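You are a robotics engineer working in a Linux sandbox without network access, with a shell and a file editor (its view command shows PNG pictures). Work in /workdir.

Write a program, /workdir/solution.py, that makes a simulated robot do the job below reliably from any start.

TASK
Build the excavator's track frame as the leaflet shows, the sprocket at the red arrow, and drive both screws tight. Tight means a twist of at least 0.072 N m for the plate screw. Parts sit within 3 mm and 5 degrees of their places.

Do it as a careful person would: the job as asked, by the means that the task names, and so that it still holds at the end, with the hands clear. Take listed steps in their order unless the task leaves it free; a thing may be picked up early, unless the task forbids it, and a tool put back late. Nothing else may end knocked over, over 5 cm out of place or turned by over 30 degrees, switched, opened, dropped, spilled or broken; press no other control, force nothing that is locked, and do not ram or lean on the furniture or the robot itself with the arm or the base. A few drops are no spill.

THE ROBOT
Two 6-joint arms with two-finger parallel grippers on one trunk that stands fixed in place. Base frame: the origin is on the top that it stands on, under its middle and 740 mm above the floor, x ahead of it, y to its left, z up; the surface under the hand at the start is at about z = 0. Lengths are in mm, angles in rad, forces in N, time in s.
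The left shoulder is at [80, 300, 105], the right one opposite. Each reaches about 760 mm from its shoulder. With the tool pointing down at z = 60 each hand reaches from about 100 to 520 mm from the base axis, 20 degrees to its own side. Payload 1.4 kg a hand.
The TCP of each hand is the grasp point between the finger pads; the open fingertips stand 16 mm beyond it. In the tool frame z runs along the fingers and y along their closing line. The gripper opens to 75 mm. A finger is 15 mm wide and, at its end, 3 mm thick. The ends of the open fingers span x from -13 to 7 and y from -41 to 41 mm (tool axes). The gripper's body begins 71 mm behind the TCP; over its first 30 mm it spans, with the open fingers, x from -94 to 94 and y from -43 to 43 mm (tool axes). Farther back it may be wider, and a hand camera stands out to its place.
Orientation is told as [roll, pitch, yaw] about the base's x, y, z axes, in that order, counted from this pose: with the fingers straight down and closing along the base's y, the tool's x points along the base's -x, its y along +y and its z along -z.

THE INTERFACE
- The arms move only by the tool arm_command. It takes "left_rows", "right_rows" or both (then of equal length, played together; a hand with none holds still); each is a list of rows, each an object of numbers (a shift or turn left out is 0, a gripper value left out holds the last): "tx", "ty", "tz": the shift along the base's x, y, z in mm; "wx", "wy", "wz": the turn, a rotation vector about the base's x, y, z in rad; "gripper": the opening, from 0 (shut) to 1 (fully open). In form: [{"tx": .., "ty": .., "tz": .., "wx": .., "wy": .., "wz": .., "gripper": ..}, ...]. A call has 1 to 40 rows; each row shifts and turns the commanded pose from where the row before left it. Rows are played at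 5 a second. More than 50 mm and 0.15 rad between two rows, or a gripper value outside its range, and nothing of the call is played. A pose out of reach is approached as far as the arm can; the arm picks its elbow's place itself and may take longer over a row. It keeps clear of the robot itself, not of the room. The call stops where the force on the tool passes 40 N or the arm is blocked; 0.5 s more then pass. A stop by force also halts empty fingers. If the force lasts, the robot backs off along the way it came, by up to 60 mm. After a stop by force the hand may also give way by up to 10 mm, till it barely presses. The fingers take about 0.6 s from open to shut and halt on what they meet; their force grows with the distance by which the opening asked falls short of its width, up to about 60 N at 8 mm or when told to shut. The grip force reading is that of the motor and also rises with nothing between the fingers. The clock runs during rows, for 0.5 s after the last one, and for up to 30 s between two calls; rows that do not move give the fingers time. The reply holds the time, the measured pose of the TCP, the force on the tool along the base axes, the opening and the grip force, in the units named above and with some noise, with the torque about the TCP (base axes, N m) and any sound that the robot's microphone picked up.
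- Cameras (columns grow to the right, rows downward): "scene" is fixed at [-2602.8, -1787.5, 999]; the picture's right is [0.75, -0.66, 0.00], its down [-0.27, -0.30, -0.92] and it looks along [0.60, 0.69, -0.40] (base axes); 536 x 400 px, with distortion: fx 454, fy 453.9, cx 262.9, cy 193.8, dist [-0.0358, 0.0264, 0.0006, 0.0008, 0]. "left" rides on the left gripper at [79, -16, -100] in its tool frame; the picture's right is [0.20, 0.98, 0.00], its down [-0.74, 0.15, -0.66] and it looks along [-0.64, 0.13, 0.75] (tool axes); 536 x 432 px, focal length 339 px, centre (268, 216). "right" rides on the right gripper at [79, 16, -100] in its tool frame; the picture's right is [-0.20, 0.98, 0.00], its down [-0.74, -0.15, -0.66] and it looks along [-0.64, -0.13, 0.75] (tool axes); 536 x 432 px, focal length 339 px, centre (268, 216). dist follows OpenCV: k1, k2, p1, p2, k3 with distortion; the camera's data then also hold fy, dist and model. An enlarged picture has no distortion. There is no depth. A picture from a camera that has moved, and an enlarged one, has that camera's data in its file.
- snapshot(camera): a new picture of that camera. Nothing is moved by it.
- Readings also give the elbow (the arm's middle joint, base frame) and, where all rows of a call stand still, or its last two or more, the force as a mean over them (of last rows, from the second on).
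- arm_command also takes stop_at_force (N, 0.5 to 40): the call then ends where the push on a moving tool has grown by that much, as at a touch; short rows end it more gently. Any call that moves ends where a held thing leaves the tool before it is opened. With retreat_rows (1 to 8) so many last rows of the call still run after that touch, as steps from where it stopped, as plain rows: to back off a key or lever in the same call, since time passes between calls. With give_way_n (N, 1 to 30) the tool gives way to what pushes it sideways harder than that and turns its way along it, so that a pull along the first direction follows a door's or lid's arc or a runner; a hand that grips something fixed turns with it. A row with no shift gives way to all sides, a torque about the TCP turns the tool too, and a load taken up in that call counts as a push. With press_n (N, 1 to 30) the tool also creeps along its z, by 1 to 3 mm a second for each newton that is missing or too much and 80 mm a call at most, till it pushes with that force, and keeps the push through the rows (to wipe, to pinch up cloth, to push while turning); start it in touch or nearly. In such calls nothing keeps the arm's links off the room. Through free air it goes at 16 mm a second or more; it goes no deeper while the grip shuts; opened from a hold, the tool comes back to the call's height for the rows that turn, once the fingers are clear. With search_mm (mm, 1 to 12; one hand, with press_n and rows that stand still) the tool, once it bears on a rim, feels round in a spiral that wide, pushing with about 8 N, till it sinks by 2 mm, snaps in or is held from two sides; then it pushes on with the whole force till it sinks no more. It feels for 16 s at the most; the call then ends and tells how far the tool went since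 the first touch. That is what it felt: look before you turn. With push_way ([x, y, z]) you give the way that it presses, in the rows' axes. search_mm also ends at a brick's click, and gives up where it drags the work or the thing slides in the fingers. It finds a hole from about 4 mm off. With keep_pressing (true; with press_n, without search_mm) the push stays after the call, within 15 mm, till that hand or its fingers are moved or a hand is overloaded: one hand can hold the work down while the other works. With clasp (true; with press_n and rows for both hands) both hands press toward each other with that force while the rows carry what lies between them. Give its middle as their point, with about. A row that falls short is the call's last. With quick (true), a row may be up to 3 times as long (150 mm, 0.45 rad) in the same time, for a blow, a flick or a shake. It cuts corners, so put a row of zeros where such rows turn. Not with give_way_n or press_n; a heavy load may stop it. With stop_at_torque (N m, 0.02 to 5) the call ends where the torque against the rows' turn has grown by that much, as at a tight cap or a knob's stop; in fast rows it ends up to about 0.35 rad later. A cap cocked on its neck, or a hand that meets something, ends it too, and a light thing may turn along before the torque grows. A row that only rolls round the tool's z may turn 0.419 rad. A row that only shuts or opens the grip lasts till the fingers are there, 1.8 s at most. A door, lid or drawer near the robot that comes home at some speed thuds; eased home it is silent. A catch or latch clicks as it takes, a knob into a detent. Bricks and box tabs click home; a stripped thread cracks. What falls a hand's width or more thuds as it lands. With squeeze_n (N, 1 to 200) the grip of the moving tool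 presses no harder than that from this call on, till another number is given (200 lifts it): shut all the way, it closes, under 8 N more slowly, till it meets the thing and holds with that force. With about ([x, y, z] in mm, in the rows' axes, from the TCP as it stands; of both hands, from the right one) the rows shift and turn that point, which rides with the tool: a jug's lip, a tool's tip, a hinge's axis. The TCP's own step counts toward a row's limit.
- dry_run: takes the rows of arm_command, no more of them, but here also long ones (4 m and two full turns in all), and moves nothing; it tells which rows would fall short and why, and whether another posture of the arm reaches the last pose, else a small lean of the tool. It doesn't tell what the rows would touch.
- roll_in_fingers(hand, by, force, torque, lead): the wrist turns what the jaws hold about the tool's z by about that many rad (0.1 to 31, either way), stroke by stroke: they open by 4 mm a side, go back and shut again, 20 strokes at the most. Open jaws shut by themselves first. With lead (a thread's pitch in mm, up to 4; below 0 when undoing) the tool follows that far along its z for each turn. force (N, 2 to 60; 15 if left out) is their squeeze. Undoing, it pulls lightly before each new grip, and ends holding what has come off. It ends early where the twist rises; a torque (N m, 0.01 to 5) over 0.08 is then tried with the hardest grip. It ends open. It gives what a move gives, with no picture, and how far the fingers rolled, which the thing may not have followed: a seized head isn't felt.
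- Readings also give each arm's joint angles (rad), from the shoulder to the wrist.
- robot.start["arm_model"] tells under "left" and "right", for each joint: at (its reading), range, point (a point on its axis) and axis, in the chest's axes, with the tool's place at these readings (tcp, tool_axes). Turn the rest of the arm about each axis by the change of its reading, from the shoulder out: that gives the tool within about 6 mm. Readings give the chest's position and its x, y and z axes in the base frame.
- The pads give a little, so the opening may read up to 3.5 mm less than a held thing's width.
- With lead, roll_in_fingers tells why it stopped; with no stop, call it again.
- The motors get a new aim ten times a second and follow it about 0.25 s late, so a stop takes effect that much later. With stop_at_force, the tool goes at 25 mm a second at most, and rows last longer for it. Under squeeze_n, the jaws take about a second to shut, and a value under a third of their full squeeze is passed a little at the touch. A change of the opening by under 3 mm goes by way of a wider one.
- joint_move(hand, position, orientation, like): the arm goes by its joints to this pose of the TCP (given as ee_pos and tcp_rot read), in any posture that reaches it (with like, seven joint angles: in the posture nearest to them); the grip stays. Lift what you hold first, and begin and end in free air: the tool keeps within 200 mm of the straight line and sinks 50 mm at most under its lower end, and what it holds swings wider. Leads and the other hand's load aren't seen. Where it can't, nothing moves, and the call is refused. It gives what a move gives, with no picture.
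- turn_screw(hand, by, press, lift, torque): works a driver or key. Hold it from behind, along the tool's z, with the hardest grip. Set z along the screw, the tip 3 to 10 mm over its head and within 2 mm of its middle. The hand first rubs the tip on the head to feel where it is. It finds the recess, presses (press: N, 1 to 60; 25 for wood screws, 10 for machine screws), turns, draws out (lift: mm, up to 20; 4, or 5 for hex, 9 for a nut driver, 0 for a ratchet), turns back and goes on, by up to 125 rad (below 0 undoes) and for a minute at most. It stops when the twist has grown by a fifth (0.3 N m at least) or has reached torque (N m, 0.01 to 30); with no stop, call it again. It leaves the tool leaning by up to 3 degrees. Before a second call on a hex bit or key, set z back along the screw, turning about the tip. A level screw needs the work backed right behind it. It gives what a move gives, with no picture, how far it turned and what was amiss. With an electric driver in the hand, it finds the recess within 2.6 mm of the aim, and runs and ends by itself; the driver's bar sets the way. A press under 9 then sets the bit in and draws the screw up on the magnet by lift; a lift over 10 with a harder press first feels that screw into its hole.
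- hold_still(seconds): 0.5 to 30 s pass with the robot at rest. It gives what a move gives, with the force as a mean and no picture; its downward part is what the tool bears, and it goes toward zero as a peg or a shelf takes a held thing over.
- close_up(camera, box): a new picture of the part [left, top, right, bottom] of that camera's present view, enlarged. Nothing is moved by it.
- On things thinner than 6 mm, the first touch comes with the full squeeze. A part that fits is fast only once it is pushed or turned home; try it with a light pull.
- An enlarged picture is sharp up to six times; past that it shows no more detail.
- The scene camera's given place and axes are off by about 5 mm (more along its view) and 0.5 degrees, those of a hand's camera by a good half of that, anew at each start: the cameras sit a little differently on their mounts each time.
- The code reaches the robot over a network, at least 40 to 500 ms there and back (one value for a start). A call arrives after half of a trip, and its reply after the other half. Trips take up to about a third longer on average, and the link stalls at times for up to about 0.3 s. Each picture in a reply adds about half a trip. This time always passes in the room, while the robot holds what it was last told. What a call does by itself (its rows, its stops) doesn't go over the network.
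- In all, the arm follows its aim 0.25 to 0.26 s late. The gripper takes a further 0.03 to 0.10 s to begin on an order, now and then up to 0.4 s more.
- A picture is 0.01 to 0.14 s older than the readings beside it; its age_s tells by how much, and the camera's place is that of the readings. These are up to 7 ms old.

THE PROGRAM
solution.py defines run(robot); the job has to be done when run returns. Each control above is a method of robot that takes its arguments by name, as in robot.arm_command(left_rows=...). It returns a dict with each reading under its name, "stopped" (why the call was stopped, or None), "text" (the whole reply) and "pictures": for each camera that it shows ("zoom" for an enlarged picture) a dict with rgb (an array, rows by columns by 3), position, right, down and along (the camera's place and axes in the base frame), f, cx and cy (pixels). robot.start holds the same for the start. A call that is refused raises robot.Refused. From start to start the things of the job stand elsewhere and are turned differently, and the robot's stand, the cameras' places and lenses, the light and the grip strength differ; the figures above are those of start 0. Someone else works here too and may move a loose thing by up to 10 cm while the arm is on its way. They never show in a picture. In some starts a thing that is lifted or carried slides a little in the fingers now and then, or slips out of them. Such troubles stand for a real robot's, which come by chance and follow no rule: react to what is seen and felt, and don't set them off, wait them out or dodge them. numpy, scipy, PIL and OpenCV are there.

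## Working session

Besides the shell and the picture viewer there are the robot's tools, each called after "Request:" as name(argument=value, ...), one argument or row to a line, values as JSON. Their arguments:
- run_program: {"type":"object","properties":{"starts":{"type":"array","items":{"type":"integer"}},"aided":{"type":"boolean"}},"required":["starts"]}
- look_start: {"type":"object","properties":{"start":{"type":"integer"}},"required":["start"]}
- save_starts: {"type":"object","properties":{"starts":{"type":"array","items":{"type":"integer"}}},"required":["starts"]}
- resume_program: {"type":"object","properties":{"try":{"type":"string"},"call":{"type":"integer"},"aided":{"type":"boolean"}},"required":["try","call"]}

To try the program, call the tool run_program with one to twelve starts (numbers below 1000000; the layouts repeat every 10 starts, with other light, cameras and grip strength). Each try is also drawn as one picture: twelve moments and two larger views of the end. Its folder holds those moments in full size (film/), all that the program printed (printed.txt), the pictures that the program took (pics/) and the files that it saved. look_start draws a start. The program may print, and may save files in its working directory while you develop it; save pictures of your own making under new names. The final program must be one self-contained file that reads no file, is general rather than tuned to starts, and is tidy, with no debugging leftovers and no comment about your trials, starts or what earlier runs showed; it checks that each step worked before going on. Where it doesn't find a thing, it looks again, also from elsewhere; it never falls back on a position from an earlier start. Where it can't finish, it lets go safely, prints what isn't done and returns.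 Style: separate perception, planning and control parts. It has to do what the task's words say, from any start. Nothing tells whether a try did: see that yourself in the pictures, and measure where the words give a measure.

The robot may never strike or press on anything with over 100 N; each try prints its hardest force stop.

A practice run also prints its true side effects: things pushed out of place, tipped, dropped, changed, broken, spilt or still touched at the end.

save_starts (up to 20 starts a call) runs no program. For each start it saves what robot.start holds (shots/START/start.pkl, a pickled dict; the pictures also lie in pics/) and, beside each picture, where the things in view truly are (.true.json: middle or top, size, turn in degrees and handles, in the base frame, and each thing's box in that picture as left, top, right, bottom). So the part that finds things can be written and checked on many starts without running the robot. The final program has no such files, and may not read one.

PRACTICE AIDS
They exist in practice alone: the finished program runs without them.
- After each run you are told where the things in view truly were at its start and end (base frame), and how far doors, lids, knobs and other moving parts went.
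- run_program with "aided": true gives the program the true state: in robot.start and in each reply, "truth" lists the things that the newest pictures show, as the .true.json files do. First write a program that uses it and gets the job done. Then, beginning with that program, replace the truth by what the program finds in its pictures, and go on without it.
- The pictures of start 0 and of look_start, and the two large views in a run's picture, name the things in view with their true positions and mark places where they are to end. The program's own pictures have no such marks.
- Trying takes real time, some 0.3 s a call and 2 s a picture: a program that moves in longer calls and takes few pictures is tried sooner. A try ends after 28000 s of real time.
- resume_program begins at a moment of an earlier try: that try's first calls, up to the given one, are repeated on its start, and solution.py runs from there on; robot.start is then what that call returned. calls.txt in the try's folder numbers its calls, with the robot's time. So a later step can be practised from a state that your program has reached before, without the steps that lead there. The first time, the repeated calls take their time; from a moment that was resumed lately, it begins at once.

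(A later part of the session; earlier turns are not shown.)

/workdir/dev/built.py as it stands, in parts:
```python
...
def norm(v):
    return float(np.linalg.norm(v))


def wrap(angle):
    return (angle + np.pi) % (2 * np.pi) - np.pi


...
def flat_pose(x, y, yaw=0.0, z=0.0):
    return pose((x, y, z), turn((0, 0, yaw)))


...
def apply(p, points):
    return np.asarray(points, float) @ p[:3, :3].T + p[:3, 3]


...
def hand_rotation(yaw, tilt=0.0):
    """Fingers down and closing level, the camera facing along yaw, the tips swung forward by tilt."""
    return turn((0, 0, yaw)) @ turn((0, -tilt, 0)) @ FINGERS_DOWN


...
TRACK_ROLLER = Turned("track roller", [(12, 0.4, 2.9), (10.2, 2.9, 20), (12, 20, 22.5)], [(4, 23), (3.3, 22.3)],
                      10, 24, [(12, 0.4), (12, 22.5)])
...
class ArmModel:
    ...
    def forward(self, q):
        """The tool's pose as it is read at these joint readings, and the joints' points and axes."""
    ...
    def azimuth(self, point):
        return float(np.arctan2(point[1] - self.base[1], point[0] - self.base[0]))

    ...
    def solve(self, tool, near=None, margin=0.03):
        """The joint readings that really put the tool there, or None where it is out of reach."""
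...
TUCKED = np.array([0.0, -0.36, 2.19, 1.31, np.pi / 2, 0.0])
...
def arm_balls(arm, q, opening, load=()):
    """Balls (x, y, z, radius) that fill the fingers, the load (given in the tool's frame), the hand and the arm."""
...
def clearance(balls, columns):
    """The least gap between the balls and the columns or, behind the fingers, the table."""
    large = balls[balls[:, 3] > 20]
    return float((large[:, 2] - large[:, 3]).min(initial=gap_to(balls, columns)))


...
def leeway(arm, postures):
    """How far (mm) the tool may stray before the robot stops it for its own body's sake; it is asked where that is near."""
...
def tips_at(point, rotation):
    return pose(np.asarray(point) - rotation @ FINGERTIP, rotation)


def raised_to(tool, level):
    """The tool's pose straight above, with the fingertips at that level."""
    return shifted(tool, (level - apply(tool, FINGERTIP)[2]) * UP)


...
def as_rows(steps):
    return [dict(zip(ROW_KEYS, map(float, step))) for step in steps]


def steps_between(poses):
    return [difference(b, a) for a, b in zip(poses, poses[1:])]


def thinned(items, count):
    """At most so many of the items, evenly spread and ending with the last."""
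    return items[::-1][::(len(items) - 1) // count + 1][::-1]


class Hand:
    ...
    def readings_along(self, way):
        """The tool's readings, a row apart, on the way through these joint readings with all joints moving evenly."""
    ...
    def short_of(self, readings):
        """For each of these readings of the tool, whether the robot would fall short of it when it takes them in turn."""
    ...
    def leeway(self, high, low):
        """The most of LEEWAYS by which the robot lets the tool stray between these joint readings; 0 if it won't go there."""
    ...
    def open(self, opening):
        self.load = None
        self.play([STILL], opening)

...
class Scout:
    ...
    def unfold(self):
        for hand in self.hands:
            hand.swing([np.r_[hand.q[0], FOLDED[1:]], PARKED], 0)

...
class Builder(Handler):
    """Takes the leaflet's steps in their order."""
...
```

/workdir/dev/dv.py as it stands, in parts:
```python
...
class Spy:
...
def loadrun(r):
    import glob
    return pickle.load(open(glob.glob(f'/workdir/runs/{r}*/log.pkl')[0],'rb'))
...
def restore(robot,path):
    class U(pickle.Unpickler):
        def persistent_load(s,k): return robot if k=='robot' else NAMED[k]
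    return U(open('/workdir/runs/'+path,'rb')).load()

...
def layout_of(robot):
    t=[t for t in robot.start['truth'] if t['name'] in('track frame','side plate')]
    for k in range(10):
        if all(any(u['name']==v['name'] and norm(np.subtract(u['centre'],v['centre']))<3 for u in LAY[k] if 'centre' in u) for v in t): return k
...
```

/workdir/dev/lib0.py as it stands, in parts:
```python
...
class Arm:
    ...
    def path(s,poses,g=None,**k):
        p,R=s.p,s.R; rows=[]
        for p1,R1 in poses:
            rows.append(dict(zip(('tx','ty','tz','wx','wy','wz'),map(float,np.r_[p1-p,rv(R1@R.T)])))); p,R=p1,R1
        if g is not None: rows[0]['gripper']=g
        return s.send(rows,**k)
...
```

View /tmp/a.png

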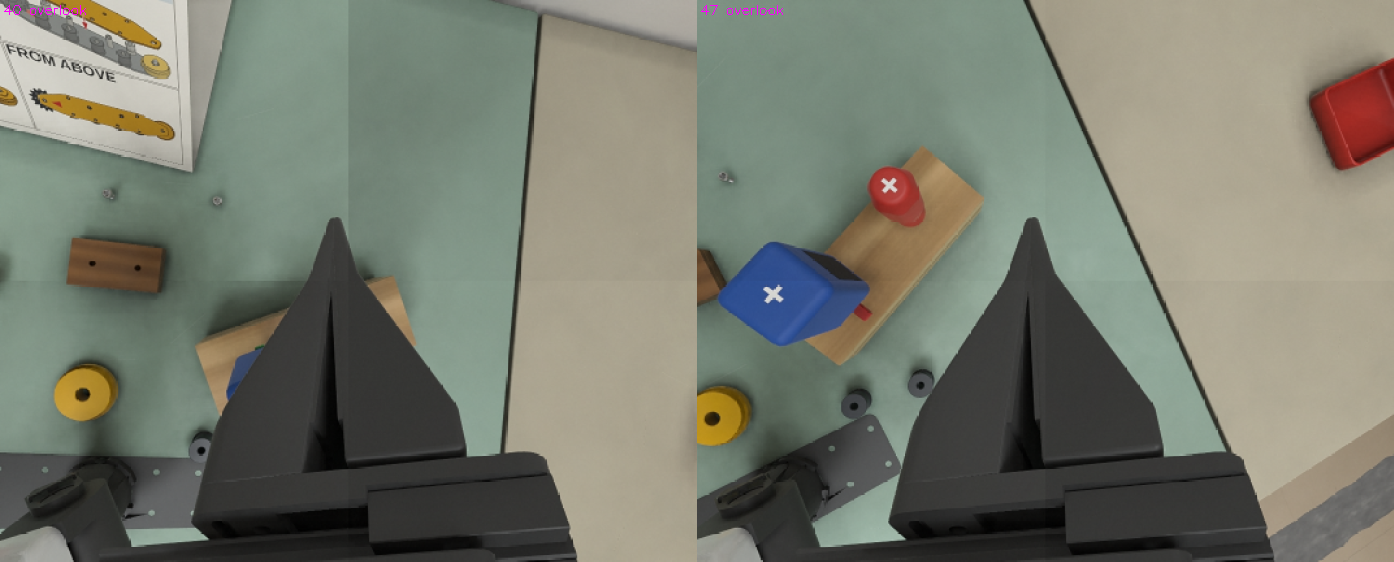

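```bash
cd /workdir/dev; cat > t_c.py <<'E'
from dv import *
import sys
J=restore(None,f'038_start15/ck_8.pkl')
th=[t for t in J.bench.loose if t.shape is TRACK_ROLLER][0]
h=J.hands[0]; arm=h.arm
T=flat_pose(225,-482,np.radians(-65))
cols=[(*apply(T,(x,y,0))[:2],5,70) for x in np.arange(-90,91,10) for y in np.arange(-30,31,10)]+[(207,-445,28,226),(243,-520,17,196)]
box=[(60+x,-300+y,3,53) for x in np.linspace(-33,33,12) for y in np.linspace(-97,97,40)]
cols=np.array(cols+box+[(60,-300,45,130)])
pt=np.array([111,-393,14.])
for op in (38,31):
  for tilt in (.3,.15,0,-.15,-.3,-.45,-.6,-.75,-.9):
    s=''
    for sd in np.radians(np.arange(-180,180,15)):
        tool=tips_at(pt,hand_rotation(sd,tilt))
        q=arm.solve(tool)
        if q is None: s+='    .'; continue
        b=arm_balls(arm,q,op); g=clearance(b,cols)
        hi=arm.solve(raised_to(tool,60),q)
        s+=f'{g:4.0f}'+(' ' if hi is not None else '*')
    print(f'{tilt:5.2f}',s)
  print('yaw  ',''.join(f'{a:4d} ' for a in np.arange(-180,180,15)))
E
python t_c.py
cat > /workdir/solution.py <<'E'
import sys; sys.path.insert(0,'/workdir/dev')
from dv import *
def run(robot):
    k=layout_of(robot); robot=Spy(robot)
    J=Builder(robot); J.unfold()
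    h=J.hands[k==9]; arm=h.arm
    pt=np.array([111,-393,14.]) if k==5 else np.array([59,174,14.])
    h.open(34)
    texts={}
    dr=robot._r.dry_run
    for tilt in (.15,0,-.15,-.3,-.45,-.6):
        s=''
        for sd in np.radians(np.arange(-180,180,15)):
            tool=tips_at(pt,hand_rotation(sd,tilt))
            q=arm.solve(tool)
            hi=None if q is None else arm.solve(raised_to(tool,60),q)
            if hi is None: s+='    .'; continue
            r=h.leeway(hi,q); s+=f'{r:4.0f} '
            if tilt in(-.3,0) and r==0 and len(texts)<8 and abs(wrap(sd-arm.azimuth(pt)))<1.2:
                rd=thinned(h.readings_along([np.r_[x[0],TUCKED[1:5],x[5]] for x in (h.q,hi)]+[hi])[1:],13)+[arm.forward(q)[0]]
                texts[tilt,round(np.degrees(sd))]=dr(**{h.side+'_rows':as_rows(steps_between([h.read]+rd))})['text']
        print(f'{tilt:5.2f}',s)
    print('yaw  ',''.join(f'{a:4d} ' for a in np.arange(-180,180,15)))
    for k,t in texts.items(): print(k,t[:500])
E
```

```text
 0.30     .    . -21  -22  -14   -8  -31  -45  -45  -45  -26   -2  -15  -22  -19  -25     .    .    .    .    .    .    .    .
 0.15     . -23  -21  -14   -6   -9  -30  -30  -30  -30  -29  -10  -10  -15  -21  -25  -32     .    .    .    .    .    .    .
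 0.00  -35  -24  -18   -7   -7   -8  -18  -25  -18  -24  -36  -40  -34  -24  -22  -24  -37  -40     .    .    .    .    .    .
-0.15  -31  -24  -11  -10   -8   -8  -14  -33  -26  -29  -52  -58  -36  -35  -20  -26  -34  -51  -39     .    .    .    . -50 
-0.30  -35  -21  -11  -11  -10   -6  -17  -33  -37  -35  -55  -41  -31  -39  -19  -23  -35  -54  -51  -45*    .    . -54* -51 
-0.45  -35  -15  -10   -9   -9   -6  -17  -28  -46  -40  -61  -46  -38  -35  -21  -18  -38  -50  -58* -57*    .    . -62* -45 
-0.60  -32  -14  -14  -10   -6   -4  -13  -32  -44* -43* -67  -46  -40  -35  -19  -12  -35  -52  -58* -61*    .    .    . -51 
-0.75  -27  -15  -14  -10   -5   -4* -14* -33* -39* -48* -57* -47* -37  -39  -19  -19  -31  -55  -54  -63* -71* -59*    .    .
-0.90  -22  -15  -16  -10   -6*  -4* -12* -31* -42* -45* -48* -47* -36* -37  -22  -17  -26  -53  -55  -62  -63* -58*    .    .
yaw   -180 -165 -150 -135 -120 -105  -90  -75  -60  -45  -30  -15    0   15   30   45   60   75   90  105  120  135  150  165 
 0.30     .    . -21  -22  -14   -8  -31  -45  -45  -45  -26   -2  -15  -22  -19  -25     .    .    .    .    .    .    .    .
 0.15     . -23  -21  -14   -6   -9  -30  -30  -30  -30  -29  -10  -10  -15  -21  -25  -32     .    .    .    .    .    .    .
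 0.00  -35  -24  -18   -7   -7   -8  -18  -25  -18  -24  -36  -40  -34  -24  -22  -24  -37  -40     .    .    .    .    .    .
-0.15  -31  -24  -11  -10   -8   -8  -14  -33  -26  -29  -52  -58  -36  -35  -20  -26  -34  -51  -39     .    .    .    . -50 
-0.30  -35  -21  -10   -9  -10   -5  -17  -33  -37  -35  -55  -41  -31  -39  -19  -23  -35  -54  -51  -45*    .    . -54* -51 
-0.45  -35  -15  -11  -11   -8   -5  -17  -28  -46  -40  -61  -46  -38  -35  -21  -18  -38  -50  -58* -57*    .    . -62* -45 
-0.60  -32  -15  -14  -10   -5   -4  -13  -32  -44* -43* -67  -46  -40  -35  -19  -12  -35  -52  -58* -61*    .    .    . -51 
-0.75  -27  -17  -15  -10   -6   -3* -14* -33* -39* -48* -57* -47* -37  -39  -19  -19  -31  -55  -54  -63* -71* -59*    .    .
-0.90  -22  -15  -15   -8   -4*  -4* -12* -31* -42* -45* -48* -47* -36* -37  -22  -17  -26  -53  -55  -62  -63* -58*    .    .
yaw   -180 -165 -150 -135 -120 -105  -90  -75  -60  -45  -30  -15    0   15   30   45   60   75   90  105  120  135  150  165 
```

Request:
run_program(
  starts=[15,19],
  aided=true,
)

```text
start 15: the program ran to its end; ended at 23 s after 127 calls; force stops 0; side effects: none; picture: runs/040_start15/film.png
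truly, at the start (base frame, mm): track frame middle [35.0, -124.0, 18.0], turned 175.0 degrees; side plate middle [265.0, -63.0, 16.0], turned -93.0 degrees; plate screw middle [348.0, -279.0, 8.0], turned 124.0 degrees; plate screw middle [355.0, -380.0, 8.0], turned 179.0 degrees; track frame leaflet middle [499.0, -153.0, 133.0], turned -96.0 degrees; screw block middle [280.0, -295.0, 10.0], turned -90.0 degrees; box of shims middle [558.0, 247.0, 25.0], turned -88.0 degrees; box of track bolts middle [550.0, 383.0, 29.0], turned -89.0 degrees; electric cross screwdriver middle [207.0, -445.0, 159.0], turned -65.0 degrees; tool block middle [225.0, -482.0, 35.0], turned -65.0 degrees; cross screwdriver middle [243.0, -520.0, 101.0], turned -65.0 degrees
truly, at the end (base frame, mm): track frame middle [35.0, -124.0, 18.0], turned 175.0 degrees; side plate middle [265.0, -63.0, 16.0], turned -93.0 degrees; electric cross screwdriver middle [207.0, -445.0, 159.0], turned -65.0 degrees; cross screwdriver middle [243.0, -520.0, 101.0], turned -65.0 degrees; tool block middle [225.0, -482.0, 35.0], turned -65.0 degrees; screw block middle [280.0, -295.0, 10.0], turned -90.0 degrees; box of track bolts middle [550.0, 383.0, 29.0], turned -89.0 degrees
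0    0    0    0    0     .    .    .    .    .    .    .
 0.00    0    0    0    0    0    0    0    0    0    0    0    0    1    0    0    0    0    0     .    .    .    .    .   0 
-0.15    0    0    0    0    0    0    0    0    0    0    0    0    1    1    0    0    0    0    0     .    .    .   0    0 
-0.30    0    0    0    0    0    0    0    0    0    0    0    0    1    0    0    0    0    0    0     .    .    .   0    0 
-0.45    0    0    0    0    0    0    0    0    6    1    1    1    1    0    0    0    0    0     .    .    .    .    .   0 
-0.60    0    0    0    0    0    0    0    0    6   12   12    6    1    0    0    0    0    0     .    .    .    .    .   0 
yaw   -180 -165 -150 -135 -120 -105  -90  -75  -60  -45  -30  -15    0   15   30   45   60   75   90  105  120  135  150  165 
(0, -120) right hand would fall short: row 10 (row 10: the arm would meet the robot's body; short by 43.0 mm and 0.0 rad; no clear posture reaches the last pose from here)
(0, -105) right hand would fall short: row 9 (row 9: the arm would meet the robot's body; short by 43.0 mm and 0.0 rad; no clear posture reaches the last pose from here)
(0, -90) right hand would fall short: row 8 (row 8: the arm would meet the robot's body; short by 44.0 mm and 0.0 rad; no clear posture reaches the last pose from here)
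(0, -75) right hand would fall short: row 13 (row 13: the arm would meet the robot's body; short by 43.0 mm and 0.0 rad; no clear posture reaches the last pose from here)
(0, -60) right hand would fall short: row 10, 11 (row 10: the arm would meet the robot's body; short by 14.0 mm and 0.0 rad; no clear posture reaches the last pose from here; it does with the tool turned by [0.14, 0.506, 0.0] rad about the base axes)
(0, -45) right hand would fall short: row 8, 9 (row 8: the arm would meet the robot's body; short by 14.0 mm and 0.0 rad; no clear posture reaches the last pose from here; it does with the tool turned by [0.367, 0.367, 0.0] rad about the base axes)
(0, -30) right hand would fall short: row 10, 11 (row 10: the arm would meet the robot's body; short by 8.0 mm and 0.0 rad; no clear posture reaches the last pose from here; it does with the tool turned by [0.262, 0.454, 0.0] rad about the base axes)
(0, -15) right hand would fall short: row 13 (row 13: the arm would meet the robot's body; short by 10.0 mm and 0.0 rad; no clear posture reaches the last pose from here; it does with the tool turned by [0.227, 0.14, 0.0] rad about the base axes)

start 19: the program ran to its end; ended at 16 s after 126 calls; force stops 0; side effects: none; picture: runs/040_start19/film.png
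truly, at the start (base frame, mm): track frame middle [272.0, -118.0, 18.0], turned 125.0 degrees; drive sprocket middle [117.0, 23.0, 10.0], turned 7.0 degrees; idler wheel middle [240.0, -368.0, 10.0], turned 5.0 degrees; track roller middle [381.0, -311.0, 12.0], turned 87.0 degrees; track roller middle [313.0, -408.0, 12.0], turned -117.0 degrees; carrier roller middle [526.0, -351.0, 12.0], turned -80.0 degrees; side plate middle [371.0, 8.0, 16.0], turned -47.0 degrees; plate screw middle [539.0, -103.0, 8.0], turned 75.0 degrees; box of shims middle [326.0, 393.0, 25.0], turned -43.0 degrees; screw block middle [513.0, -187.0, 10.0], turned -45.0 degrees; way bar (green end pushed in: it drives in; red: o middle [645.0, -298.0, 108.0], slid to 5.0 (shut -5.0, open 5.0); electric cross screwdriver middle [646.0, -293.0, 159.0], turned -15.0 degrees; box of track bolts middle [225.0, 483.0, 29.0], turned -44.0 degrees; electric cross screwdriver shaft middle [646.0, -293.0, 55.0], turned to -0.0 degrees (shut 0.0, open 360.0); tool block middle [687.0, -303.0, 35.0], turned -15.0 degrees; track frame leaflet middle [524.0, 92.0, 133.0], turned -43.0 degrees
truly, at the end (base frame, mm): track frame middle [272.0, -118.0, 18.0], turned 125.0 degrees; drive sprocket middle [117.0, 23.0, 10.0], turned 7.0 degrees; idler wheel middle [240.0, -368.0, 10.0], turned 5.0 degrees; track roller middle [381.0, -311.0, 12.0], turned 87.0 degrees; track roller middle [313.0, -408.0, 12.0], turned -117.0 degrees; side plate middle [371.0, 8.0, 16.0], turned -47.0 degrees; box of track bolts middle [225.0, 483.0, 29.0], turned -44.0 degrees; box of shims middle [326.0, 393.0, 25.0], turned -43.0 degrees
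truly, parts that move: way bar (green end pushed in: it drives in; red: o slides from -5 (shut) to 5 (open) mm: 5 at the start, 5 to 5 on the way, 5 at the end; electric cross screwdriver shaft turns from 0 (shut) to 360 (open) degrees: -0 at the start, -0 to -0 on the way, -0 at the end
  0    0    0    0    0    0    0    0    0    0    0    0    0    0     .    .    .    .    .    .    .   0    0 
-0.15    0    0    0    0    0    0    0    6    0    0    0    0    0    0    0    0     .    .    .    .    .   0    0    0 
-0.30    0    0    0    0    0    0    6    1    0    0    0    0    0    0    0    0    0     .    .    .   0    0    0    0 
-0.45    0    0    0    0    0    0    1    1    0    0    0    0    0    0    0    0    0     .    .    .   0    0    0    0 
-0.60    0    0    0    0    0    0    0    6    0    0    0    0    0    0    0    0    0     .    .    .    .   0    0    0 
yaw   -180 -165 -150 -135 -120 -105  -90  -75  -60  -45  -30  -15    0   15   30   45   60   75   90  105  120  135  150  165 
(0, -150) left hand would fall short: row 13 (row 13: the arm would meet the robot's body; short by 44.0 mm and 0.0 rad; no clear posture reaches the last pose from here)
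(0, -135) left hand would fall short: row 12 (row 12: the arm would meet the robot's body; short by 44.0 mm and 0.0 rad; no clear posture reaches the last pose from here)
(0, -120) left hand would fall short: row 12 (row 12: the arm would meet the robot's body; short by 42.0 mm and 0.0 rad; no clear posture reaches the last pose from here; it does with the tool turned by [0.244, 0.07, 0.0] rad about the base axes)
(0, -105) left hand would fall short: row 10, 11 (row 10: the arm would meet the robot's body; short by 5.0 mm and 0.035 rad; no clear posture reaches the last pose from here; it does with the tool turned by [0.14, 0.506, 0.0] rad about the base axes)
(0, -90) left hand would fall short: row 14 (row 14: the arm would meet the robot's body; short by 46.0 mm and 0.0 rad; no clear posture reaches the last pose from here; it does with the tool turned by [0.367, 0.367, 0.0] rad about the base axes)
(0, -75) left hand would fall short: row 13 (row 13: the arm would meet the robot's body; short by 9.0 mm and 0.0 rad; no clear posture reaches the last pose from here; it does with the tool turned by [0.244, 0.07, 0.0] rad about the base axes)
(0, -60) left hand would fall short: row 12 (row 12: the arm would meet the robot's body; short by 42.0 mm and 0.0 rad; no clear posture reaches the last pose from here; it does with the tool turned by [0.227, 0.122, 0.0] rad about the base axes)
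(0, -45) left hand would fall short: row 11 (row 11: the arm would meet the robot's body; short by 45.0 mm and 0.0 rad; no clear posture reaches the last pose from here)
```

```bash
cd /workdir/runs; for r in 033_start15 034_start15 035_start19 037_start15; do echo "--- $r"; cat $r/solution.py | head -40; head -c 3500 $r/printed.txt; done
```

```text
--- 033_start15
import sys; sys.path.insert(0,'/workdir/dev')
from dv import *
def ask(h,way,then=(),opening=None,sub=True):
    r=h.readings_along(way); r=r[:-1:len(r)//(36-len(then))+1]+r[-1:]
    rows=as_rows(steps_between(r)+list(then))
    if opening is not None: rows[0]['gripper']=opening/75
    try: t=h.robot.dry_run(**{h.side+'_rows':rows})['text']
    except h.robot.Refused as e: t='REFUSED '+str(e)
    return len(rows),t.replace('\n',' | ')[:420]
def run(robot):
    J=Builder(robot); J.unfold()
    R,L=J.hands
    for h,pt,q in ((L,(-64,56,9),[2.17,-0.27,2.52,0.39,1.9,0.53]),(R,(57,175,10),[1.52,0.65,1.34,0.84,1.26,-0.8])):
        q=np.array(q); tool=h.arm.real_at(q); print(h.side,apply(tool,FINGERTIP))
        high=h.arm.solve(raised_to(tool,75),q)
        lead=[np.r_[x[0],TUCKED[1:5],x[5]] for x in (h.q,high)]
        for op in (None,26,75):
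            print(' as before',op,ask(h,lead+[high,q],LEEWAY,op))
        print(' fine',ask(h,lead+[high],[SINK*8]*8))
        for z in (75,60,45,30,20,9):
            qq=h.arm.solve(raised_to(tool,z),q)
            print(' z',z,qq.round(2),ask(h,lead+[qq]))
left [-56.7   62.16   7.8 ]
 as before None (21, 'every row is in reach')
 as before 26 (21, 'every row is in reach')
 as before 75 (21, 'every row is in reach')
 fine (24, 'every row is in reach')
 z 75 [ 2.17 -0.36  2.3   0.7   1.9   0.53] (31, 'every row is in reach')
 z 60 [ 2.17 -0.35  2.35  0.64  1.9   0.53] (31, 'every row is in reach')
 z 45 [ 2.17 -0.33  2.4   0.57  1.9   0.53] (31, 'every row is in reach')
 z 30 [ 2.17 -0.31  2.45  0.5   1.9   0.53] (31, 'every row is in reach')
 z 20 [ 2.17 -0.29  2.48  0.45  1.9   0.53] (31, 'every row is in reach')
 z 9 [ 2.17 -0.27  2.52  0.4   1.9   0.53] (31, 'every row is in reach')
right [ 58.65 173.74   8.31]
 as before None (26, "right hand would fall short: row 22, 23, 24, 25, 26 (row 22: the arm would meet the robot's body; short by 23.0 mm and 0.0 rad; no clear posture reaches the last pose from here; it does with the tool turned by [0.175, -0.157, -0.105] rad about the base axes)")
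 as before 26 (26, "right hand would fall short: row 22, 23, 24, 25, 26 (row 22: the arm would meet the robot's body; short by 23.0 mm and 0.0 rad; no clear posture reaches the last pose from here; it does with the tool turned by [0.175, -0.157, -0.105] rad about the base axes)")
 as before 75 (26, "right hand would fall short: row 22, 23, 24, 25, 26 (row 22: the arm would meet the robot's body; short by 23.0 mm and 0.0 rad; no clear posture reaches the last pose from here; it does with the tool turned by [0.175, -0.157, -0.105] rad about the base axes)")
 fine (29, "right hand would fall short: row 28, 29 (row 28: the arm would meet the robot's body; short by 6.0 mm and 0.0 rad; no clear posture reaches the last pose from here; it does with the tool turned by [0.175, 0.192, 0.0] rad about the base axes)")
 z 75 [ 1.52  0.63  1.11  1.09  1.26 -0.8 ] (21, 'every row is in reach')
 z 60 [ 1.52  0.63  1.17  1.03  1.26 -0.8 ] (21, 'every row is in reach')
 z 45 [ 1.52  0.63  1.23  0.97  1.26 -0.8 ] (21, 'every row is in reach')
 z 30 [ 1.52  0.64  1.28  0.92  1.26 -0.8 ] (21, 'every row is in reach')
 z 20 [ 1.52  0.64  1.31  0.88  1.26 -0.8 ] (21, 'every row is in reach')
 z 9 [ 1.52  0.65  1.34  0.84  1.26 -0.8 ] (21, "right hand would fall short: row 21 (row 21: the arm would meet the robot's body; short by 6.0 mm and 0.0 rad; no clear posture reaches the last pose from here; it does with the tool turned by [0.244, 0.017, -0.07] rad about the base axes)")
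--- 034_start15
import sys,re; sys.path.insert(0,'/workdir/dev')
from dv import *
def ask(h,way,then=()):
    r=h.readings_along(way); r=r[:-1:len(r)//(37-len(then))+1]+r[-1:]
    rows=as_rows(steps_between(r)+list(then))
    try: t=h.robot.dry_run(**{h.side+'_rows':rows})['text']
    except h.robot.Refused as e: return 'REFUSED '+str(e)
    m=re.search(r'fall short: row ([\d, ]+)(.{0,60})',t)
    return [] if not m else [[int(x)-(len(rows)-len(then)) for x in re.findall(r'\d+',m.group(1))],m.group(2)[8:50]]
def run(robot):
    J=Builder(robot); J.unfold()
    R,L=J.hands
    for h,pt in ((L,(-60,60,9)),(L,(57,175,10))):
        cols=J.columns(h); pt=np.array(pt,float)
        for tilt in (-0.6,-0.3,0,0.3,0.45,0.6,0.75,0.9):
            for side in range(-120,121,20):
                tool=tips_at(pt,hand_rotation(h.arm.azimuth(pt)+np.radians(side),tilt))
                lo=h.arm.solve(tool); hi=None if lo is None else h.arm.solve(raised_to(tool,75),lo)
                if hi is None: continue
                gap=[clearance(arm_balls(h.arm,q,26),cols) for q in (hi,lo)]
                if min(gap)<-25: continue
                lead=[np.r_[x[0],TUCKED[1:5],x[5]] for x in (h.q,hi)]
                res=[]
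                for r in (12,24):
                    ring=[heading(a)*r for a in np.radians([0,90,180,270])]
                    pts=[np.zeros(3)]+ring+[p-33*UP for p in ring]+[p-66*UP for p in ring]+[-66*UP]
                    res.append(ask(h,lead+[hi],np.pad(np.diff(pts,axis=0),((0,0),(0,3)))))
                    if res[-1]: break
                print(pt[:2],'tilt',tilt,'side',side,lo.round(2),np.round(gap),res)
[-60.  60.] tilt -0.6 side -120 [ 2.58  0.06  2.42  0.66  2.18 -1.54] [6. 6.] [[], []]
[-60.  60.] tilt -0.6 side -100 [ 2.55  0.28  2.16  0.91  2.14 -1.17] [1. 0.] [[], []]
[-60.  60.] tilt -0.3 side -100 [ 2.39  0.12  2.19  0.88  1.87 -1.38] [-24. -24.] [[], [[8, 12], " the arm would meet the robot's body; shor"]]
[-60.  60.] tilt 0.45 side 0 [ 2.03 -0.21  2.43  0.45  1.57  0.  ] [-14. -24.] [[[-1, 0, 1, 2, 3, 4, 5, 6, 7, 8, 9, 10, 11, 12, 13], " the arm would meet the robot's body; shor"]]
[-60.  60.] tilt 0.45 side 20 [ 2.09 -0.19  2.42  0.48  1.74  0.37] [-7. -8.] [[[0, 1, 2, 3, 4, 5, 6, 7, 8, 9, 12, 13], " the arm would meet the robot's body; shor"]]
[-60.  60.] tilt 0.45 side 40 [ 2.14 -0.13  2.36  0.58  1.89  0.75] [-10. -10.] [[[0, 1, 3, 4, 5, 8, 9, 12, 13], " the arm would meet the robot's body; shor"]]
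[-60.  60.] tilt 0.6 side 0 [ 2.03 -0.34  2.59  0.28  1.57  0.  ] [ 2. -8.] [[[0, 1, 4, 5, 8], " the arm would meet the robot's body; shor"]]
[-60.  60.] tilt 0.6 side 20 [ 2.15 -0.31  2.56  0.32  1.82  0.39] [12. -4.] [[[1, 4, 8], " the arm would meet the robot's body; shor"]]
[-60.  60.] tilt 0.6 side 40 [ 2.23 -0.21  2.47  0.46  2.03  0.8 ] [6. 6.] [[[4], " the arm would meet the robot's body; shor"]]
[-60.  60.] tilt 0.6 side 60 [ 2.28 -0.07  2.33  0.68  2.15  1.23] [-15. -16.] [[[4], " the arm would meet the robot's body; shor"]]
[-60.  60.] tilt 0.75 side -20 [ 1.86 -0.41  2.7   0.16  1.22 -0.4 ] [ -4. -20.] [[[4, 9, 10], " the arm would meet the robot's body; shor"]]
[-60.  60.] tilt 0.75 side 0 [ 2.03 -0.47  2.74  0.1   1.57  0.  ] [15. -9.] [[], [[4, 8, 9], " the arm would meet the robot's body; shor"]]
[-60.  60.] tilt 0.75 side 20 [ 2.21 -0.41  2.7   0.16  1.92  0.4 ] [19.  7.] [[], [[4], " the arm would meet the robot's body; shor"]]
[-60.  60.] tilt 0.75 side 40 [ 2.33 -0.27  2.57  0.35  2.18  0.84] [22. 21.] [[], []]
[-60.  60.] tilt 0.75 side 60 [ 2.38 -0.07  2.38  0.65  2.31  1.33] [-1. -1.] [[], []]
[-60.  60.] tilt 0.75 side 80 [2.38 0.14 2.16 0.99 2.31 1.8 ] [-23. -24.] [[], []]
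[-60.  60.] tilt 0.9 side -20 [ 1.79 -0.5   2.84 -0.03  1.12 -0.4 ] [  6. -15.] [[[5, 6, 9, 10], " the arm would meet the robot's body; shor"]]
[-60.  60.] tilt 0.9 side 0 [ 2.03 -0.59  2.9  -0.09  1.57  0.  ] [17. -2.] [[], [[5, 9], " the arm would meet the robot's body; shor"]]
[-60.  60.] tilt 0.9 side 20 [ 2.28 -0.5   2.84 -0.03  2.02  0.4 ] [20.  3.] [[], []]
[-60.  60.] tilt 0.9 side 40 [ 2.43 -0.29  2.67  0.22  2.34  0.87] [25.  2.] [[], []]
[-60.  60.] tilt 0.9 side 60 [ 2.48 -0.03  2.41  0.65  2.47  1.44] [11.  2.] [[], []]
[-60.  60.] tilt 0.9 side 80 [2.46 0.23 2.13 1.08 2.44 1.97] [-14. -14.] [[], []]
[ 57. 175.] tilt -0.6 side -120 [ 2.74 -0.22  2.7   1.03  2.05 -0.86] [-10. -21.] [[[5, 6, 9, 10, 11, 12, 13], " the arm would meet the robot's body; shor"]]
[ 57. 175.] tilt -0.6 side -100 [ 2.53 -0.03  2.56  1.06  1.99 -0.71] [12.  9.] [[[6, 9, 10, 13], " the arm would meet the robot's body; shor"]]
[ 57. 175.] tilt -0.6 side -80 [ 2.34  0.1   2.42  1.11  1.92 -0.56] [34. 30.] [[[6, 10], " the arm would meet the robot's body; shor"]]
[ 57. 175.] tilt -0.6 side -60 [ 2.15  0.21  2.3   1.17  1.84 -0.42] [9. 1.] [[[6, 10], " the arm would meet the robot's body; shor"]]
[ 57. 175.] tilt -0.6 side 40 [1.23 0.28 2.21 1.22 1.39 0.28] [24. 18.] [[[6], " the arm would meet the robot's body; shor"]]
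[ 57. 175.] tilt -0.6 side 60 [1.04 0.21 2.3  1.17 1.3  0.42] [58. 36.] [[[6, 10], " the arm would meet the robot's body; shor"]]
[ 57. --- 035_start19
import sys,re; sys.path.insert(0,'/workdir/dev')
from dv import *
def ask(h,way,then=(),opening=None):
    r=h.readings_along(way); r=r[:-1:len(r)//(37-len(then))+1]+r[-1:]
    rows=as_rows(steps_between(r)+list(then))
    if opening is not None: rows[0]['gripper']=opening/75
    try: t=h.robot.dry_run(**{h.side+'_rows':rows})['text']
    except h.robot.Refused as e: return 'REFUSED '+str(e)
    m=re.search(r'fall short: row ([\d, ]+)(.{0,60})',t)
    return 99 if not m else [int(x)-(len(rows)-len(then)) for x in re.findall(r'\d+',m.group(1))][0]
def run(robot):
    J=Builder(robot); J.unfold()
    R,L=J.hands
    for h,x,tilt,side in ((L,59,0,60),(L,59,0,90),(L,59,0,120),(L,59,-0.3,60),(L,59,-0.6,40),(L,59,-0.6,80),(L,20,0,60),(L,100,0,60),(L,140,0,60),(R,59,0.45,0),(R,59,0.45,45),(R,59,0.45,-45),(R,59,0.6,0),(R,59,0.6,-45),(R,59,0.3,-90),(R,59,0.3,90)):
        out=[]
        for op in (0,75):
          for z in (9,25,42,60,75):
            pt=np.array([x,155,z]); tool=tips_at(pt,hand_rotation(h.arm.azimuth(pt)+np.radians(side),tilt))
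            q=h.arm.solve(tool)
            if q is None: out.append(None); continue
            lead=[np.r_[v[0],TUCKED[1:5],v[5]] for v in (h.q,q)]
            y0=apply(h.arm.forward(q)[0],FINGERTIP)[1]
            k=ask(h,lead+[q],[np.array([0,2.,0,0,0,0])]*22,op); out.append(int(y0+2*(k-1)))
        print(h.side,x,tilt,side,out)
left 59 0 60 [170, 176, 180, 348, 348, 170, 176, 180, 348, 348]
left 59 0 90 [172, 178, 182, 348, 348, 172, 178, 182, 348, 348]
left 59 0 120 [162, 170, 176, 348, 348, 162, 170, 176, 348, 348]
left 59 -0.3 60 [181, 181, 183, 191, 349, 181, 181, 183, 191, 349]
left 59 -0.6 40 [192, 184, 182, 190, 350, 192, 184, 182, 190, 350]
left 59 -0.6 80 [181, 181, 183, 188, 350, 181, 181, 183, 188, 350]
left 20 0 60 [188, 348, 348, 348, 348, 188, 348, 348, 348, 348]
left 100 0 60 [192, 348, 348, 348, 348, 192, 348, 348, 348, 348]
left 140 0 60 [348, 348, 348, 349, 349, 348, 348, 348, 349, 349]
right 59 0.45 0 [157, 177, 181, 189, 182, 157, 177, 181, 189, 182]
right 59 0.45 45 [173, 177, 180, 194, 184, 173, 177, 180, 194, 184]
right 59 0.45 -45 [153, 153, 152, 152, 152, 153, 153, 152, 152, 152]
right 59 0.6 0 [156, 155, 181, 355, 355, 156, 155, 181, 355, 355]
right 59 0.6 -45 [153, 153, 153, 152, 152, 153, 153, 153, 152, 152]
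right 59 0.3 -90 [152, 152, 151, 151, None, 152, 152, 151, 151, None]
right 59 0.3 90 [162, 160, 155, 155, None, 162, 160, 155, 155, None]
--- 037_start15
import sys,re; sys.path.insert(0,'/workdir/dev')
from dv import *
def floor(h,x,y,yaw,tilt,top=96):
    pt=np.array([x,y,top]); rot=hand_rotation(yaw,tilt); q=h.arm.solve(tips_at(pt,rot))
    if q is None: return '   .'
    lead=h.readings_along([np.r_[v[0],TUCKED[1:5],v[5]] for v in (h.q,q)]+[q])
    zs=np.arange(top,0,-4.)
    short=h.short_of(thinned(lead[1:],15)+[tips_at((x,y,z),rot) for z in zs])[-len(zs):]
    return '   -' if not short.any() else f'{zs[short.argmax()]:4.0f}'
def run(robot):
    J=Builder(robot); J.unfold()
    R,L=J.hands; R.arm.errors=R.arm.errors*0
    for op in (0,60):
        R.open(op)
        for yaw,tilt in ((-np.pi/2,-0.45),)+((( -np.pi/2+1.2,-0.2),) if op==0 else ()):
            print('opening',R.opening,'yaw',yaw,'tilt',tilt); xs=np.arange(60,161,10); print('     ',''.join(f'{x:4d}' for x in xs))
            for y in range(-370,-451,-10): print(y,'',''.join(floor(R,x,y,yaw,tilt) for x in xs))
    R.open(0)
    print('front'); ys=np.arange(-300,-421,-15); print('    ',''.join(f'{-y:4d}' for y in ys))
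    for x in range(100,171,10): print(x,'',''.join(floor(R,x,y,0,-0.45) for y in ys))
    print('mast'); xs=np.arange(-60,81,20); print('     ',''.join(f'{x:4d}' for x in xs))
    for y in range(-50,-111,-10): print(f'{y:4d}','',''.join(floor(R,x,y,np.pi/2,0.6) for x in xs))
opening 0.0 yaw -1.5707963267948966 tilt -0.45
        60  70  80  90 100 110 120 130 140 150 160
-370     .   .   .   .   .   .   .   .   .   .   -
-380     .   .   .   .   .   .   .   .   .   .   -
-390     .   .   .   .   .   .   .   .   .   .   -
-400     .   .   .   .   .   .   .   .   .   .   -
-410     .   .   .   .   .   .   .   .   .   .   .
-420     .   .   .   .   .   .   .   .   .   .   .
-430     .   .   .   .   .   .   .   .   .   .   .
-440     .   .   .   .   .   .   .   .   .   .   .
-450     .   .   .   .   .   .   .   .   .   .   .
opening 0.0 yaw -0.3707963267948966 tilt -0.2
        60  70  80  90 100 110 120 130 140 150 160
-370     .   .   .  60  72  72  68  60  48  44  32
-380     .  56  56  56  52  52  52  48  40  32  24
-390    56  56  56  56  52  44  44  40  32  24  12
-400    56  56  56  52  28  32  28  24  20  12   -
-410    52  52  52   -   -   4   8   8   -   -   -
-420     4   -   -   -   -   -   -   -   -   -   -
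-430     -   -   -   -   -   -   -   -   -   -   -
-440     -   -   -   -   -   -   -   -   -   -   -
-450     -   -   -   -   -   -   -   -   -   -   -
opening 60.1 yaw -1.5707963267948966 tilt -0.45
        60  70  80  90 100 110 120 130 140 150 160
-370     .   .   .   .   .   .   .   .   .   .   -
-380     .   .   .   .   .   .   .   .   .   .   -
-390     .   .   .   .   .   .   .   .   .   .   -
-400     .   .   .   .   .   .   .   .   .   .   -
-410     .   .   .   .   .   .   .   .   .   .   .
-420     .   .   .   .   .   .   .   .   .   .   .
-430     .   .   .   .   .   .   .   .   .   .   .
-440     .   .   .   .   .   .   .   .   .   .   .
-450     .   .   .   .   .   .   .   .   .   .   .
front
      300 315 330 345 360 375 390 405 420
100     .   .   .   .   .   .   .   -   -
110     .   .   .   .   .   .   .   -   -
120     .   .   .   .   .   .   .   -   -
130     .   .   .   .   .   .   .   -   -
140     .   .   .   .   .   .   .   -   -
150     .   .   .   .   .   .   .   -   -
160     .   .   .   .   .   .   .   -   -
170     .   .   .   .   .   .   .   -   -
mast
       -60 -40 -20   0  20  40  60  80
 -50    96  96  96  88  44  12  12  12
 -60     -   -   -  16   -  12  16  16
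 -70     -   -   -   -   -  16  16  16
 -80     -   -   -   -   -  16  72  72
 -90     -   -   -   -   -  72  84  84
-100     -   -   -   -  48  84  96  96
-110     -   -   -   -  64  88  96  96
```

```bash
cat > /workdir/solution.py <<'E'
import sys,re; sys.path.insert(0,'/workdir/dev')
from dv import *
def floor(h,x,y,yaw,tilt,top=80):
    pt=np.array([x,y,top]); rot=hand_rotation(yaw,tilt); q=h.arm.solve(tips_at(pt,rot),margin=0)
    if q is None: return '   .'
    lead=h.readings_along([np.r_[v[0],TUCKED[1:5],v[5]] for v in (h.q,q)]+[q])
    zs=np.arange(top,2,-4.)
    short=h.short_of(thinned(lead[1:],15)+[tips_at((x,y,z),rot) for z in zs])[-len(zs):]
    return '   -' if not short.any() else f'{zs[short.argmax()]:4.0f}'
def run(robot):
    J=Builder(robot); J.unfold()
    R,L=J.hands; R.arm.errors=R.arm.errors*0
    for op in (0,34,75):
        R.open(op)
        for yaw,tilt in ((-np.pi/4,-0.5),(-np.pi/2,-0.4)):
            print('opening',R.opening,'yaw',yaw,'tilt',tilt); xs=np.arange(70,141,10); print('     ',''.join(f'{x:4d}' for x in xs))
            for y in range(-370,-441,-10): print(y,'',''.join(floor(R,x,y,yaw,tilt,64) for x in xs))
E
```

```text
(no output)
```

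Request:
run_program(
  starts=[15],
  aided=true,
)

```text
start 15: the program ran to its end; ended at 56 s after 389 calls; force stops 0; side effects: none; picture: runs/041_start15/film.png
truly, at the start (base frame, mm): track frame middle [35.0, -124.0, 18.0], turned 175.0 degrees; side plate middle [265.0, -63.0, 16.0], turned -93.0 degrees; plate screw middle [348.0, -279.0, 8.0], turned 124.0 degrees; plate screw middle [355.0, -380.0, 8.0], turned 179.0 degrees; track frame leaflet middle [499.0, -153.0, 133.0], turned -96.0 degrees; screw block middle [280.0, -295.0, 10.0], turned -90.0 degrees; box of shims middle [558.0, 247.0, 25.0], turned -88.0 degrees; box of track bolts middle [550.0, 383.0, 29.0], turned -89.0 degrees; electric cross screwdriver middle [207.0, -445.0, 159.0], turned -65.0 degrees; tool block middle [225.0, -482.0, 35.0], turned -65.0 degrees; cross screwdriver middle [243.0, -520.0, 101.0], turned -65.0 degrees
truly, at the end (base frame, mm): track frame middle [35.0, -124.0, 18.0], turned 175.0 degrees; side plate middle [265.0, -63.0, 16.0], turned -93.0 degrees; electric cross screwdriver middle [207.0, -445.0, 159.0], turned -65.0 degrees; cross screwdriver middle [243.0, -520.0, 101.0], turned -65.0 degrees; tool block middle [225.0, -482.0, 35.0], turned -65.0 degrees; screw block middle [280.0, -295.0, 10.0], turned -90.0 degrees; box of track bolts middle [550.0, 383.0, 29.0], turned -89.0 degrees
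opening 0.0 yaw -0.7853981633974483 tilt -0.5
        70  80  90 100 110 120 130 140
-370    60  60  60  60  48  16   -   -
-380    60  56  56  52  16   -   -   -
-390    56  56  56  52   -   -   -   -
-400    56  56  52   -   -   -   -   -
-410    52  48   -   -   -   -   -   -
-420     -   -   -   -   -   -   -   -
-430     -   -   -   -   -   -   -   -
-440     -   -   -   -   -   -   -   -
opening 0.0 yaw -1.5707963267948966 tilt -0.4
        70  80  90 100 110 120 130 140
-370    60  56  56  56  20   -   -   -
-380    56  56  56  52   -   -   -   -
-390    56  56  56  40   -   -   -   -
-400    56  56  52   -   -   -   -   -
-410    52  52   -   -   -   -   -   -
-420     -   -   -   -   -   -   -   -
-430     -   -   -   -   -   -   -   -
-440     -   -   -   -   -   -   -   -
opening 33.9 yaw -0.7853981633974483 tilt -0.5
        70  80  90 100 110 120 130 140
-370    60  60  60  60  52  16   -   -
-380    60  56  56  56  52   -   -   -
-390    56  56  52  52   -   -   -   -
-400    56  56  48   -   -   -   -   -
-410    56  52   -   -   -   -   -   -
-420    48   -   -   -   -   -   -   -
-430     -   -   -   -   -   -   -   -
-440     -   -   -   -   -   -   -   -
opening 33.9 yaw -1.5707963267948966 tilt -0.4
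        70  80  90 100 110 120 130 140
-370    60  56  56  56  56  56  16   -
-380    56  56  56  56  56  52   -   -
-390    56  56  56  56  56   -   -   -
-400    56  56  56  52  52   -   -   -
-410    52  52  52  48   -   -   -   -
-420     -   -   -   -   -   -   -   -
-430     -   -   -   -   -   -   -   -
-440     -   -   -   -   -   -   -   -
opening 74.9 yaw -0.7853981633974483 tilt -0.5
        70  80  90 100 110 120 130 140
-370    56  60  60  60  56  52   -   -
-380    60  52  52  52  48   -   -   -
-390    56  44  16   8   -   -   -   -
-400    56  48   -   -   -   -   -   -
-410    52   -   -   -   -   -   -   -
-420    48   -   -   -   -   -   -   -
-430     -   -   -   -   -   -   -   -
-440     -   -   -   -   -   -   -   -
opening 74.9 yaw -1.5707963267948966 tilt -0.4
        70  80  90 100 110 120 130 140
-370    60  56  56  56  56  56  56  56
-380    56  56  56  56  56  56  56  52
-390    56  56  56  56  56  56  56  40
-400    52  56  56  56  56  56  52   -
-410     -  52  52  52  52  48   -   -
-420     -   -   -   -   -   -   -   -
-430     -   -   -   -   -   -   -   -
-440     -   -   -   -   -   -   -   -
```

```bash
cd /workdir/runs; cat $(ls -d 04*_start15 | tail -1)/printed.txt
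```

```text
opening 0.0 yaw -0.7853981633974483 tilt -0.5
        70  80  90 100 110 120 130 140
-370    60  60  60  60  48  16   -   -
-380    60  56  56  52  16   -   -   -
-390    56  56  56  52   -   -   -   -
-400    56  56  52   -   -   -   -   -
-410    52  48   -   -   -   -   -   -
-420     -   -   -   -   -   -   -   -
-430     -   -   -   -   -   -   -   -
-440     -   -   -   -   -   -   -   -
opening 0.0 yaw -1.5707963267948966 tilt -0.4
        70  80  90 100 110 120 130 140
-370    60  56  56  56  20   -   -   -
-380    56  56  56  52   -   -   -   -
-390    56  56  56  40   -   -   -   -
-400    56  56  52   -   -   -   -   -
-410    52  52   -   -   -   -   -   -
-420     -   -   -   -   -   -   -   -
-430     -   -   -   -   -   -   -   -
-440     -   -   -   -   -   -   -   -
opening 33.9 yaw -0.7853981633974483 tilt -0.5
        70  80  90 100 110 120 130 140
-370    60  60  60  60  52  16   -   -
-380    60  56  56  56  52   -   -   -
-390    56  56  52  52   -   -   -   -
-400    56  56  48   -   -   -   -   -
-410    56  52   -   -   -   -   -   -
-420    48   -   -   -   -   -   -   -
-430     -   -   -   -   -   -   -   -
-440     -   -   -   -   -   -   -   -
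opening 33.9 yaw -1.5707963267948966 tilt -0.4
        70  80  90 100 110 120 130 140
-370    60  56  56  56  56  56  16   -
-380    56  56  56  56  56  52   -   -
-390    56  56  56  56  56   -   -   -
-400    56  56  56  52  52   -   -   -
-410    52  52  52  48   -   -   -   -
-420     -   -   -   -   -   -   -   -
-430     -   -   -   -   -   -   -   -
-440     -   -   -   -   -   -   -   -
opening 74.9 yaw -0.7853981633974483 tilt -0.5
        70  80  90 100 110 120 130 140
-370    56  60  60  60  56  52   -   -
-380    60  52  52  52  48   -   -   -
-390    56  44  16   8   -   -   -   -
-400    56  48   -   -   -   -   -   -
-410    52   -   -   -   -   -   -   -
-420    48   -   -   -   -   -   -   -
-430     -   -   -   -   -   -   -   -
-440     -   -   -   -   -   -   -   -
opening 74.9 yaw -1.5707963267948966 tilt -0.4
        70  80  90 100 110 120 130 140
-370    60  56  56  56  56  56  56  56
-380    56  56  56  56  56  56  56  52
-390    56  56  56  56  56  56  56  40
-400    52  56  56  56  56  56  52   -
-410     -  52  52  52  52  48   -   -
-420     -   -   -   -   -   -   -   -
-430     -   -   -   -   -   -   -   -
-440     -   -   -   -   -   -   -   -
```

```bash
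cd /workdir/runs; grep -n "Setback\|stopped" 032_start19/printed.txt 036_start19/printed.txt 036_start15/printed.txt 032_start15/printed.txt| cut -c1-250 | head -30; cd ../dev; sed -n 354,358p ../runs/038_start19/printed.txt | cut -c1-400; python - <<'E'
from dv import *
d=loadrun('038_start19')
T=d['trace']
for i,t in enumerate(T):
    if t['by'] in('settle','line','lower') and norm(t['tip'][:2]-(58,175))<40: print(t['side'],t['pic'],t['by'][:6].ljust(6),'cmd',t['cmd'][:3].round(1),'did',t['did'][:3].round(1),'tip',t['tip'].round(1),'F',t['F'])
E
```

```text
032_start19/printed.txt:150:Setback in fitting part 8 (track roller): something is in the way at the track roller
032_start19/printed.txt:172:Setback in fitting part 8 (track roller): the right arm has no free way
032_start19/printed.txt:192:Setback in fitting part 8 (track roller): something is in the way at the track roller
032_start19/printed.txt:215:Setback in fitting part 8 (track roller): the right arm has no free way
032_start19/printed.txt:232:Setback in fitting part 8 (track roller): something is in the way at the track roller
032_start19/printed.txt:254:Setback in fitting part 8 (track roller): the right arm has no free way
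036_start19/printed.txt:150:Setback in fitting part 8 (track roller): something is in the way at the track roller
036_start19/printed.txt:171:Setback in fitting part 8 (track roller): something is in the way at the track roller
036_start19/printed.txt:194:Setback in fitting part 8 (track roller): something is in the way at the track roller
036_start19/printed.txt:217:Setback in fitting part 8 (track roller): something is in the way at the track roller
036_start19/printed.txt:239:Setback in fitting part 8 (track roller): something is in the way at the track roller
036_start19/printed.txt:259:Setback in fitting part 8 (track roller): something is in the way at the track roller
036_start15/printed.txt:145:Setback in fitting part 4 (idler wheel): something is in the way at the idler wheel
036_start15/printed.txt:157:  ! right 652.9 stopped in row 32 (right hand): the arm was blocked (arm near the robot's body); the commanded pose is now the measured one ['stops so far: 1', "stopped in row 32 (right hand): the arm was blocked (arm near
036_start15/printed.txt:158:Setback in fitting part 4 (idler wheel): the right arm stopped: stopped in row 32 (right hand): the arm was blocked (arm near the robot's body); the commanded pose is now the measured one
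036_start15/printed.txt:316:Setback in fitting part 6 (track roller): the track roller isn't where it was seen
036_start15/printed.txt:586:[277]Setback in fitting part 8 (track roller): no track roller is to be seen
036_start15/printed.txt:697:Setback in fitting part 8 (track roller): something is in the way at the track roller
036_start15/printed.txt:714:Setback in fitting part 8 (track roller): the right arm has no free way
036_start15/printed.txt:734:  ! right 1504.4 stopped in row 1 (right hand): the force on the tool passed its limit at 50 N (the readings are from after the stop) (hand on the robot's body); the commanded pose is now the measured one ["right hand out 
036_start15/printed.txt:735:Setback in fitting part 8 (track roller): the right arm stopped: stopped in row 1 (right hand): the force on the tool passed its limit at 50 N (the readings are from after the stop) (hand on the robot's body); the commande
036_start15/printed.txt:781:Setback in fitting part 8 (track roller): something is in the way at the track roller
036_start15/printed.txt:799:Setback in fitting part 8 (track roller): the right arm has no free way
032_start15/printed.txt:118:Setback in fitting part 2 (axle bush): something is in the way at the axle bush
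032_start15/printed.txt:138:Setback in fitting part 2 (axle bush): the left arm fell short of its goal
032_start15/printed.txt:197:Setback in fitting part 2 (axle bush): no axle bush is to be seen
032_start15/printed.txt:242:Setback in fitting part 2 (axle bush): something is in the way at the axle bush
032_start15/printed.txt:281:Setback in fitting part 2 (axle bush): something is in the way at the axle bush
032_start15/printed.txt:298:Setback in fitting part 2 (axle bush): the left arm fell short of its goal
    route RELAY -18 left [ 58. 175.  11.] lies False pick q [1.42 0.18 2.24 1.21 1.52 0.05] gap 1 merit -37+13 tilt 0.45 put q [0.87 0.31 2.04 1.03 1.15 1.06] gap 16 at [139.  38.  24.]
[405]    fit_lying track roller [ 58.8 173.4  -0. ] lean 0.1 yaw 0.0 share 0.98 n 107
  ! left 1542.7 None ["left hand out of reach, approached as far as the arm can: row 2 (row 2: the arm would meet the robot's body; short by 4.0 mm and 0.0 rad)"]
Setback in fitting part 8 (track roller): the left arm is held back
[406]    find_again [ 271.5 -118.8    0. ] lean 0.0 yaw 124.6
right 232 line   cmd [-1.   2.  -6.8] did [-1.   2.8 -5.7] tip [ 58.1 174.8  69.2] F [0.  1.4 2.8]
right 233 line   cmd [  2.4  -1.7 -40.4] did [  1.1  -2.  -20.4] tip [ 58.6 173.   48.8] F [-0.4  0.2  1.9]
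right 233 line   cmd [ 0.2 -0.2 26.7] did [-0.6  0.9 24.8] tip [ 58.2 174.1  73.2] F [ 0.1  0.  -2.9]
left 405 line   cmd [-2.3  2.5 -8.4] did [-2.3  3.  -8.2] tip [ 58.3 175.1  68.1] F [-0.4  0.   2.7]
left 406 line   cmd [ -0.2  -3.  -40.3] did [ -0.6  -2.7 -17.3] tip [ 57.9 174.   52. ] F [0.  0.3 1.2]
left 406 line   cmd [ 0.2 -0.1 23.4] did [-0.1 -0.8 22.1] tip [ 58.  174.   73.5] F [-0.2 -0.3 -3.2]
```

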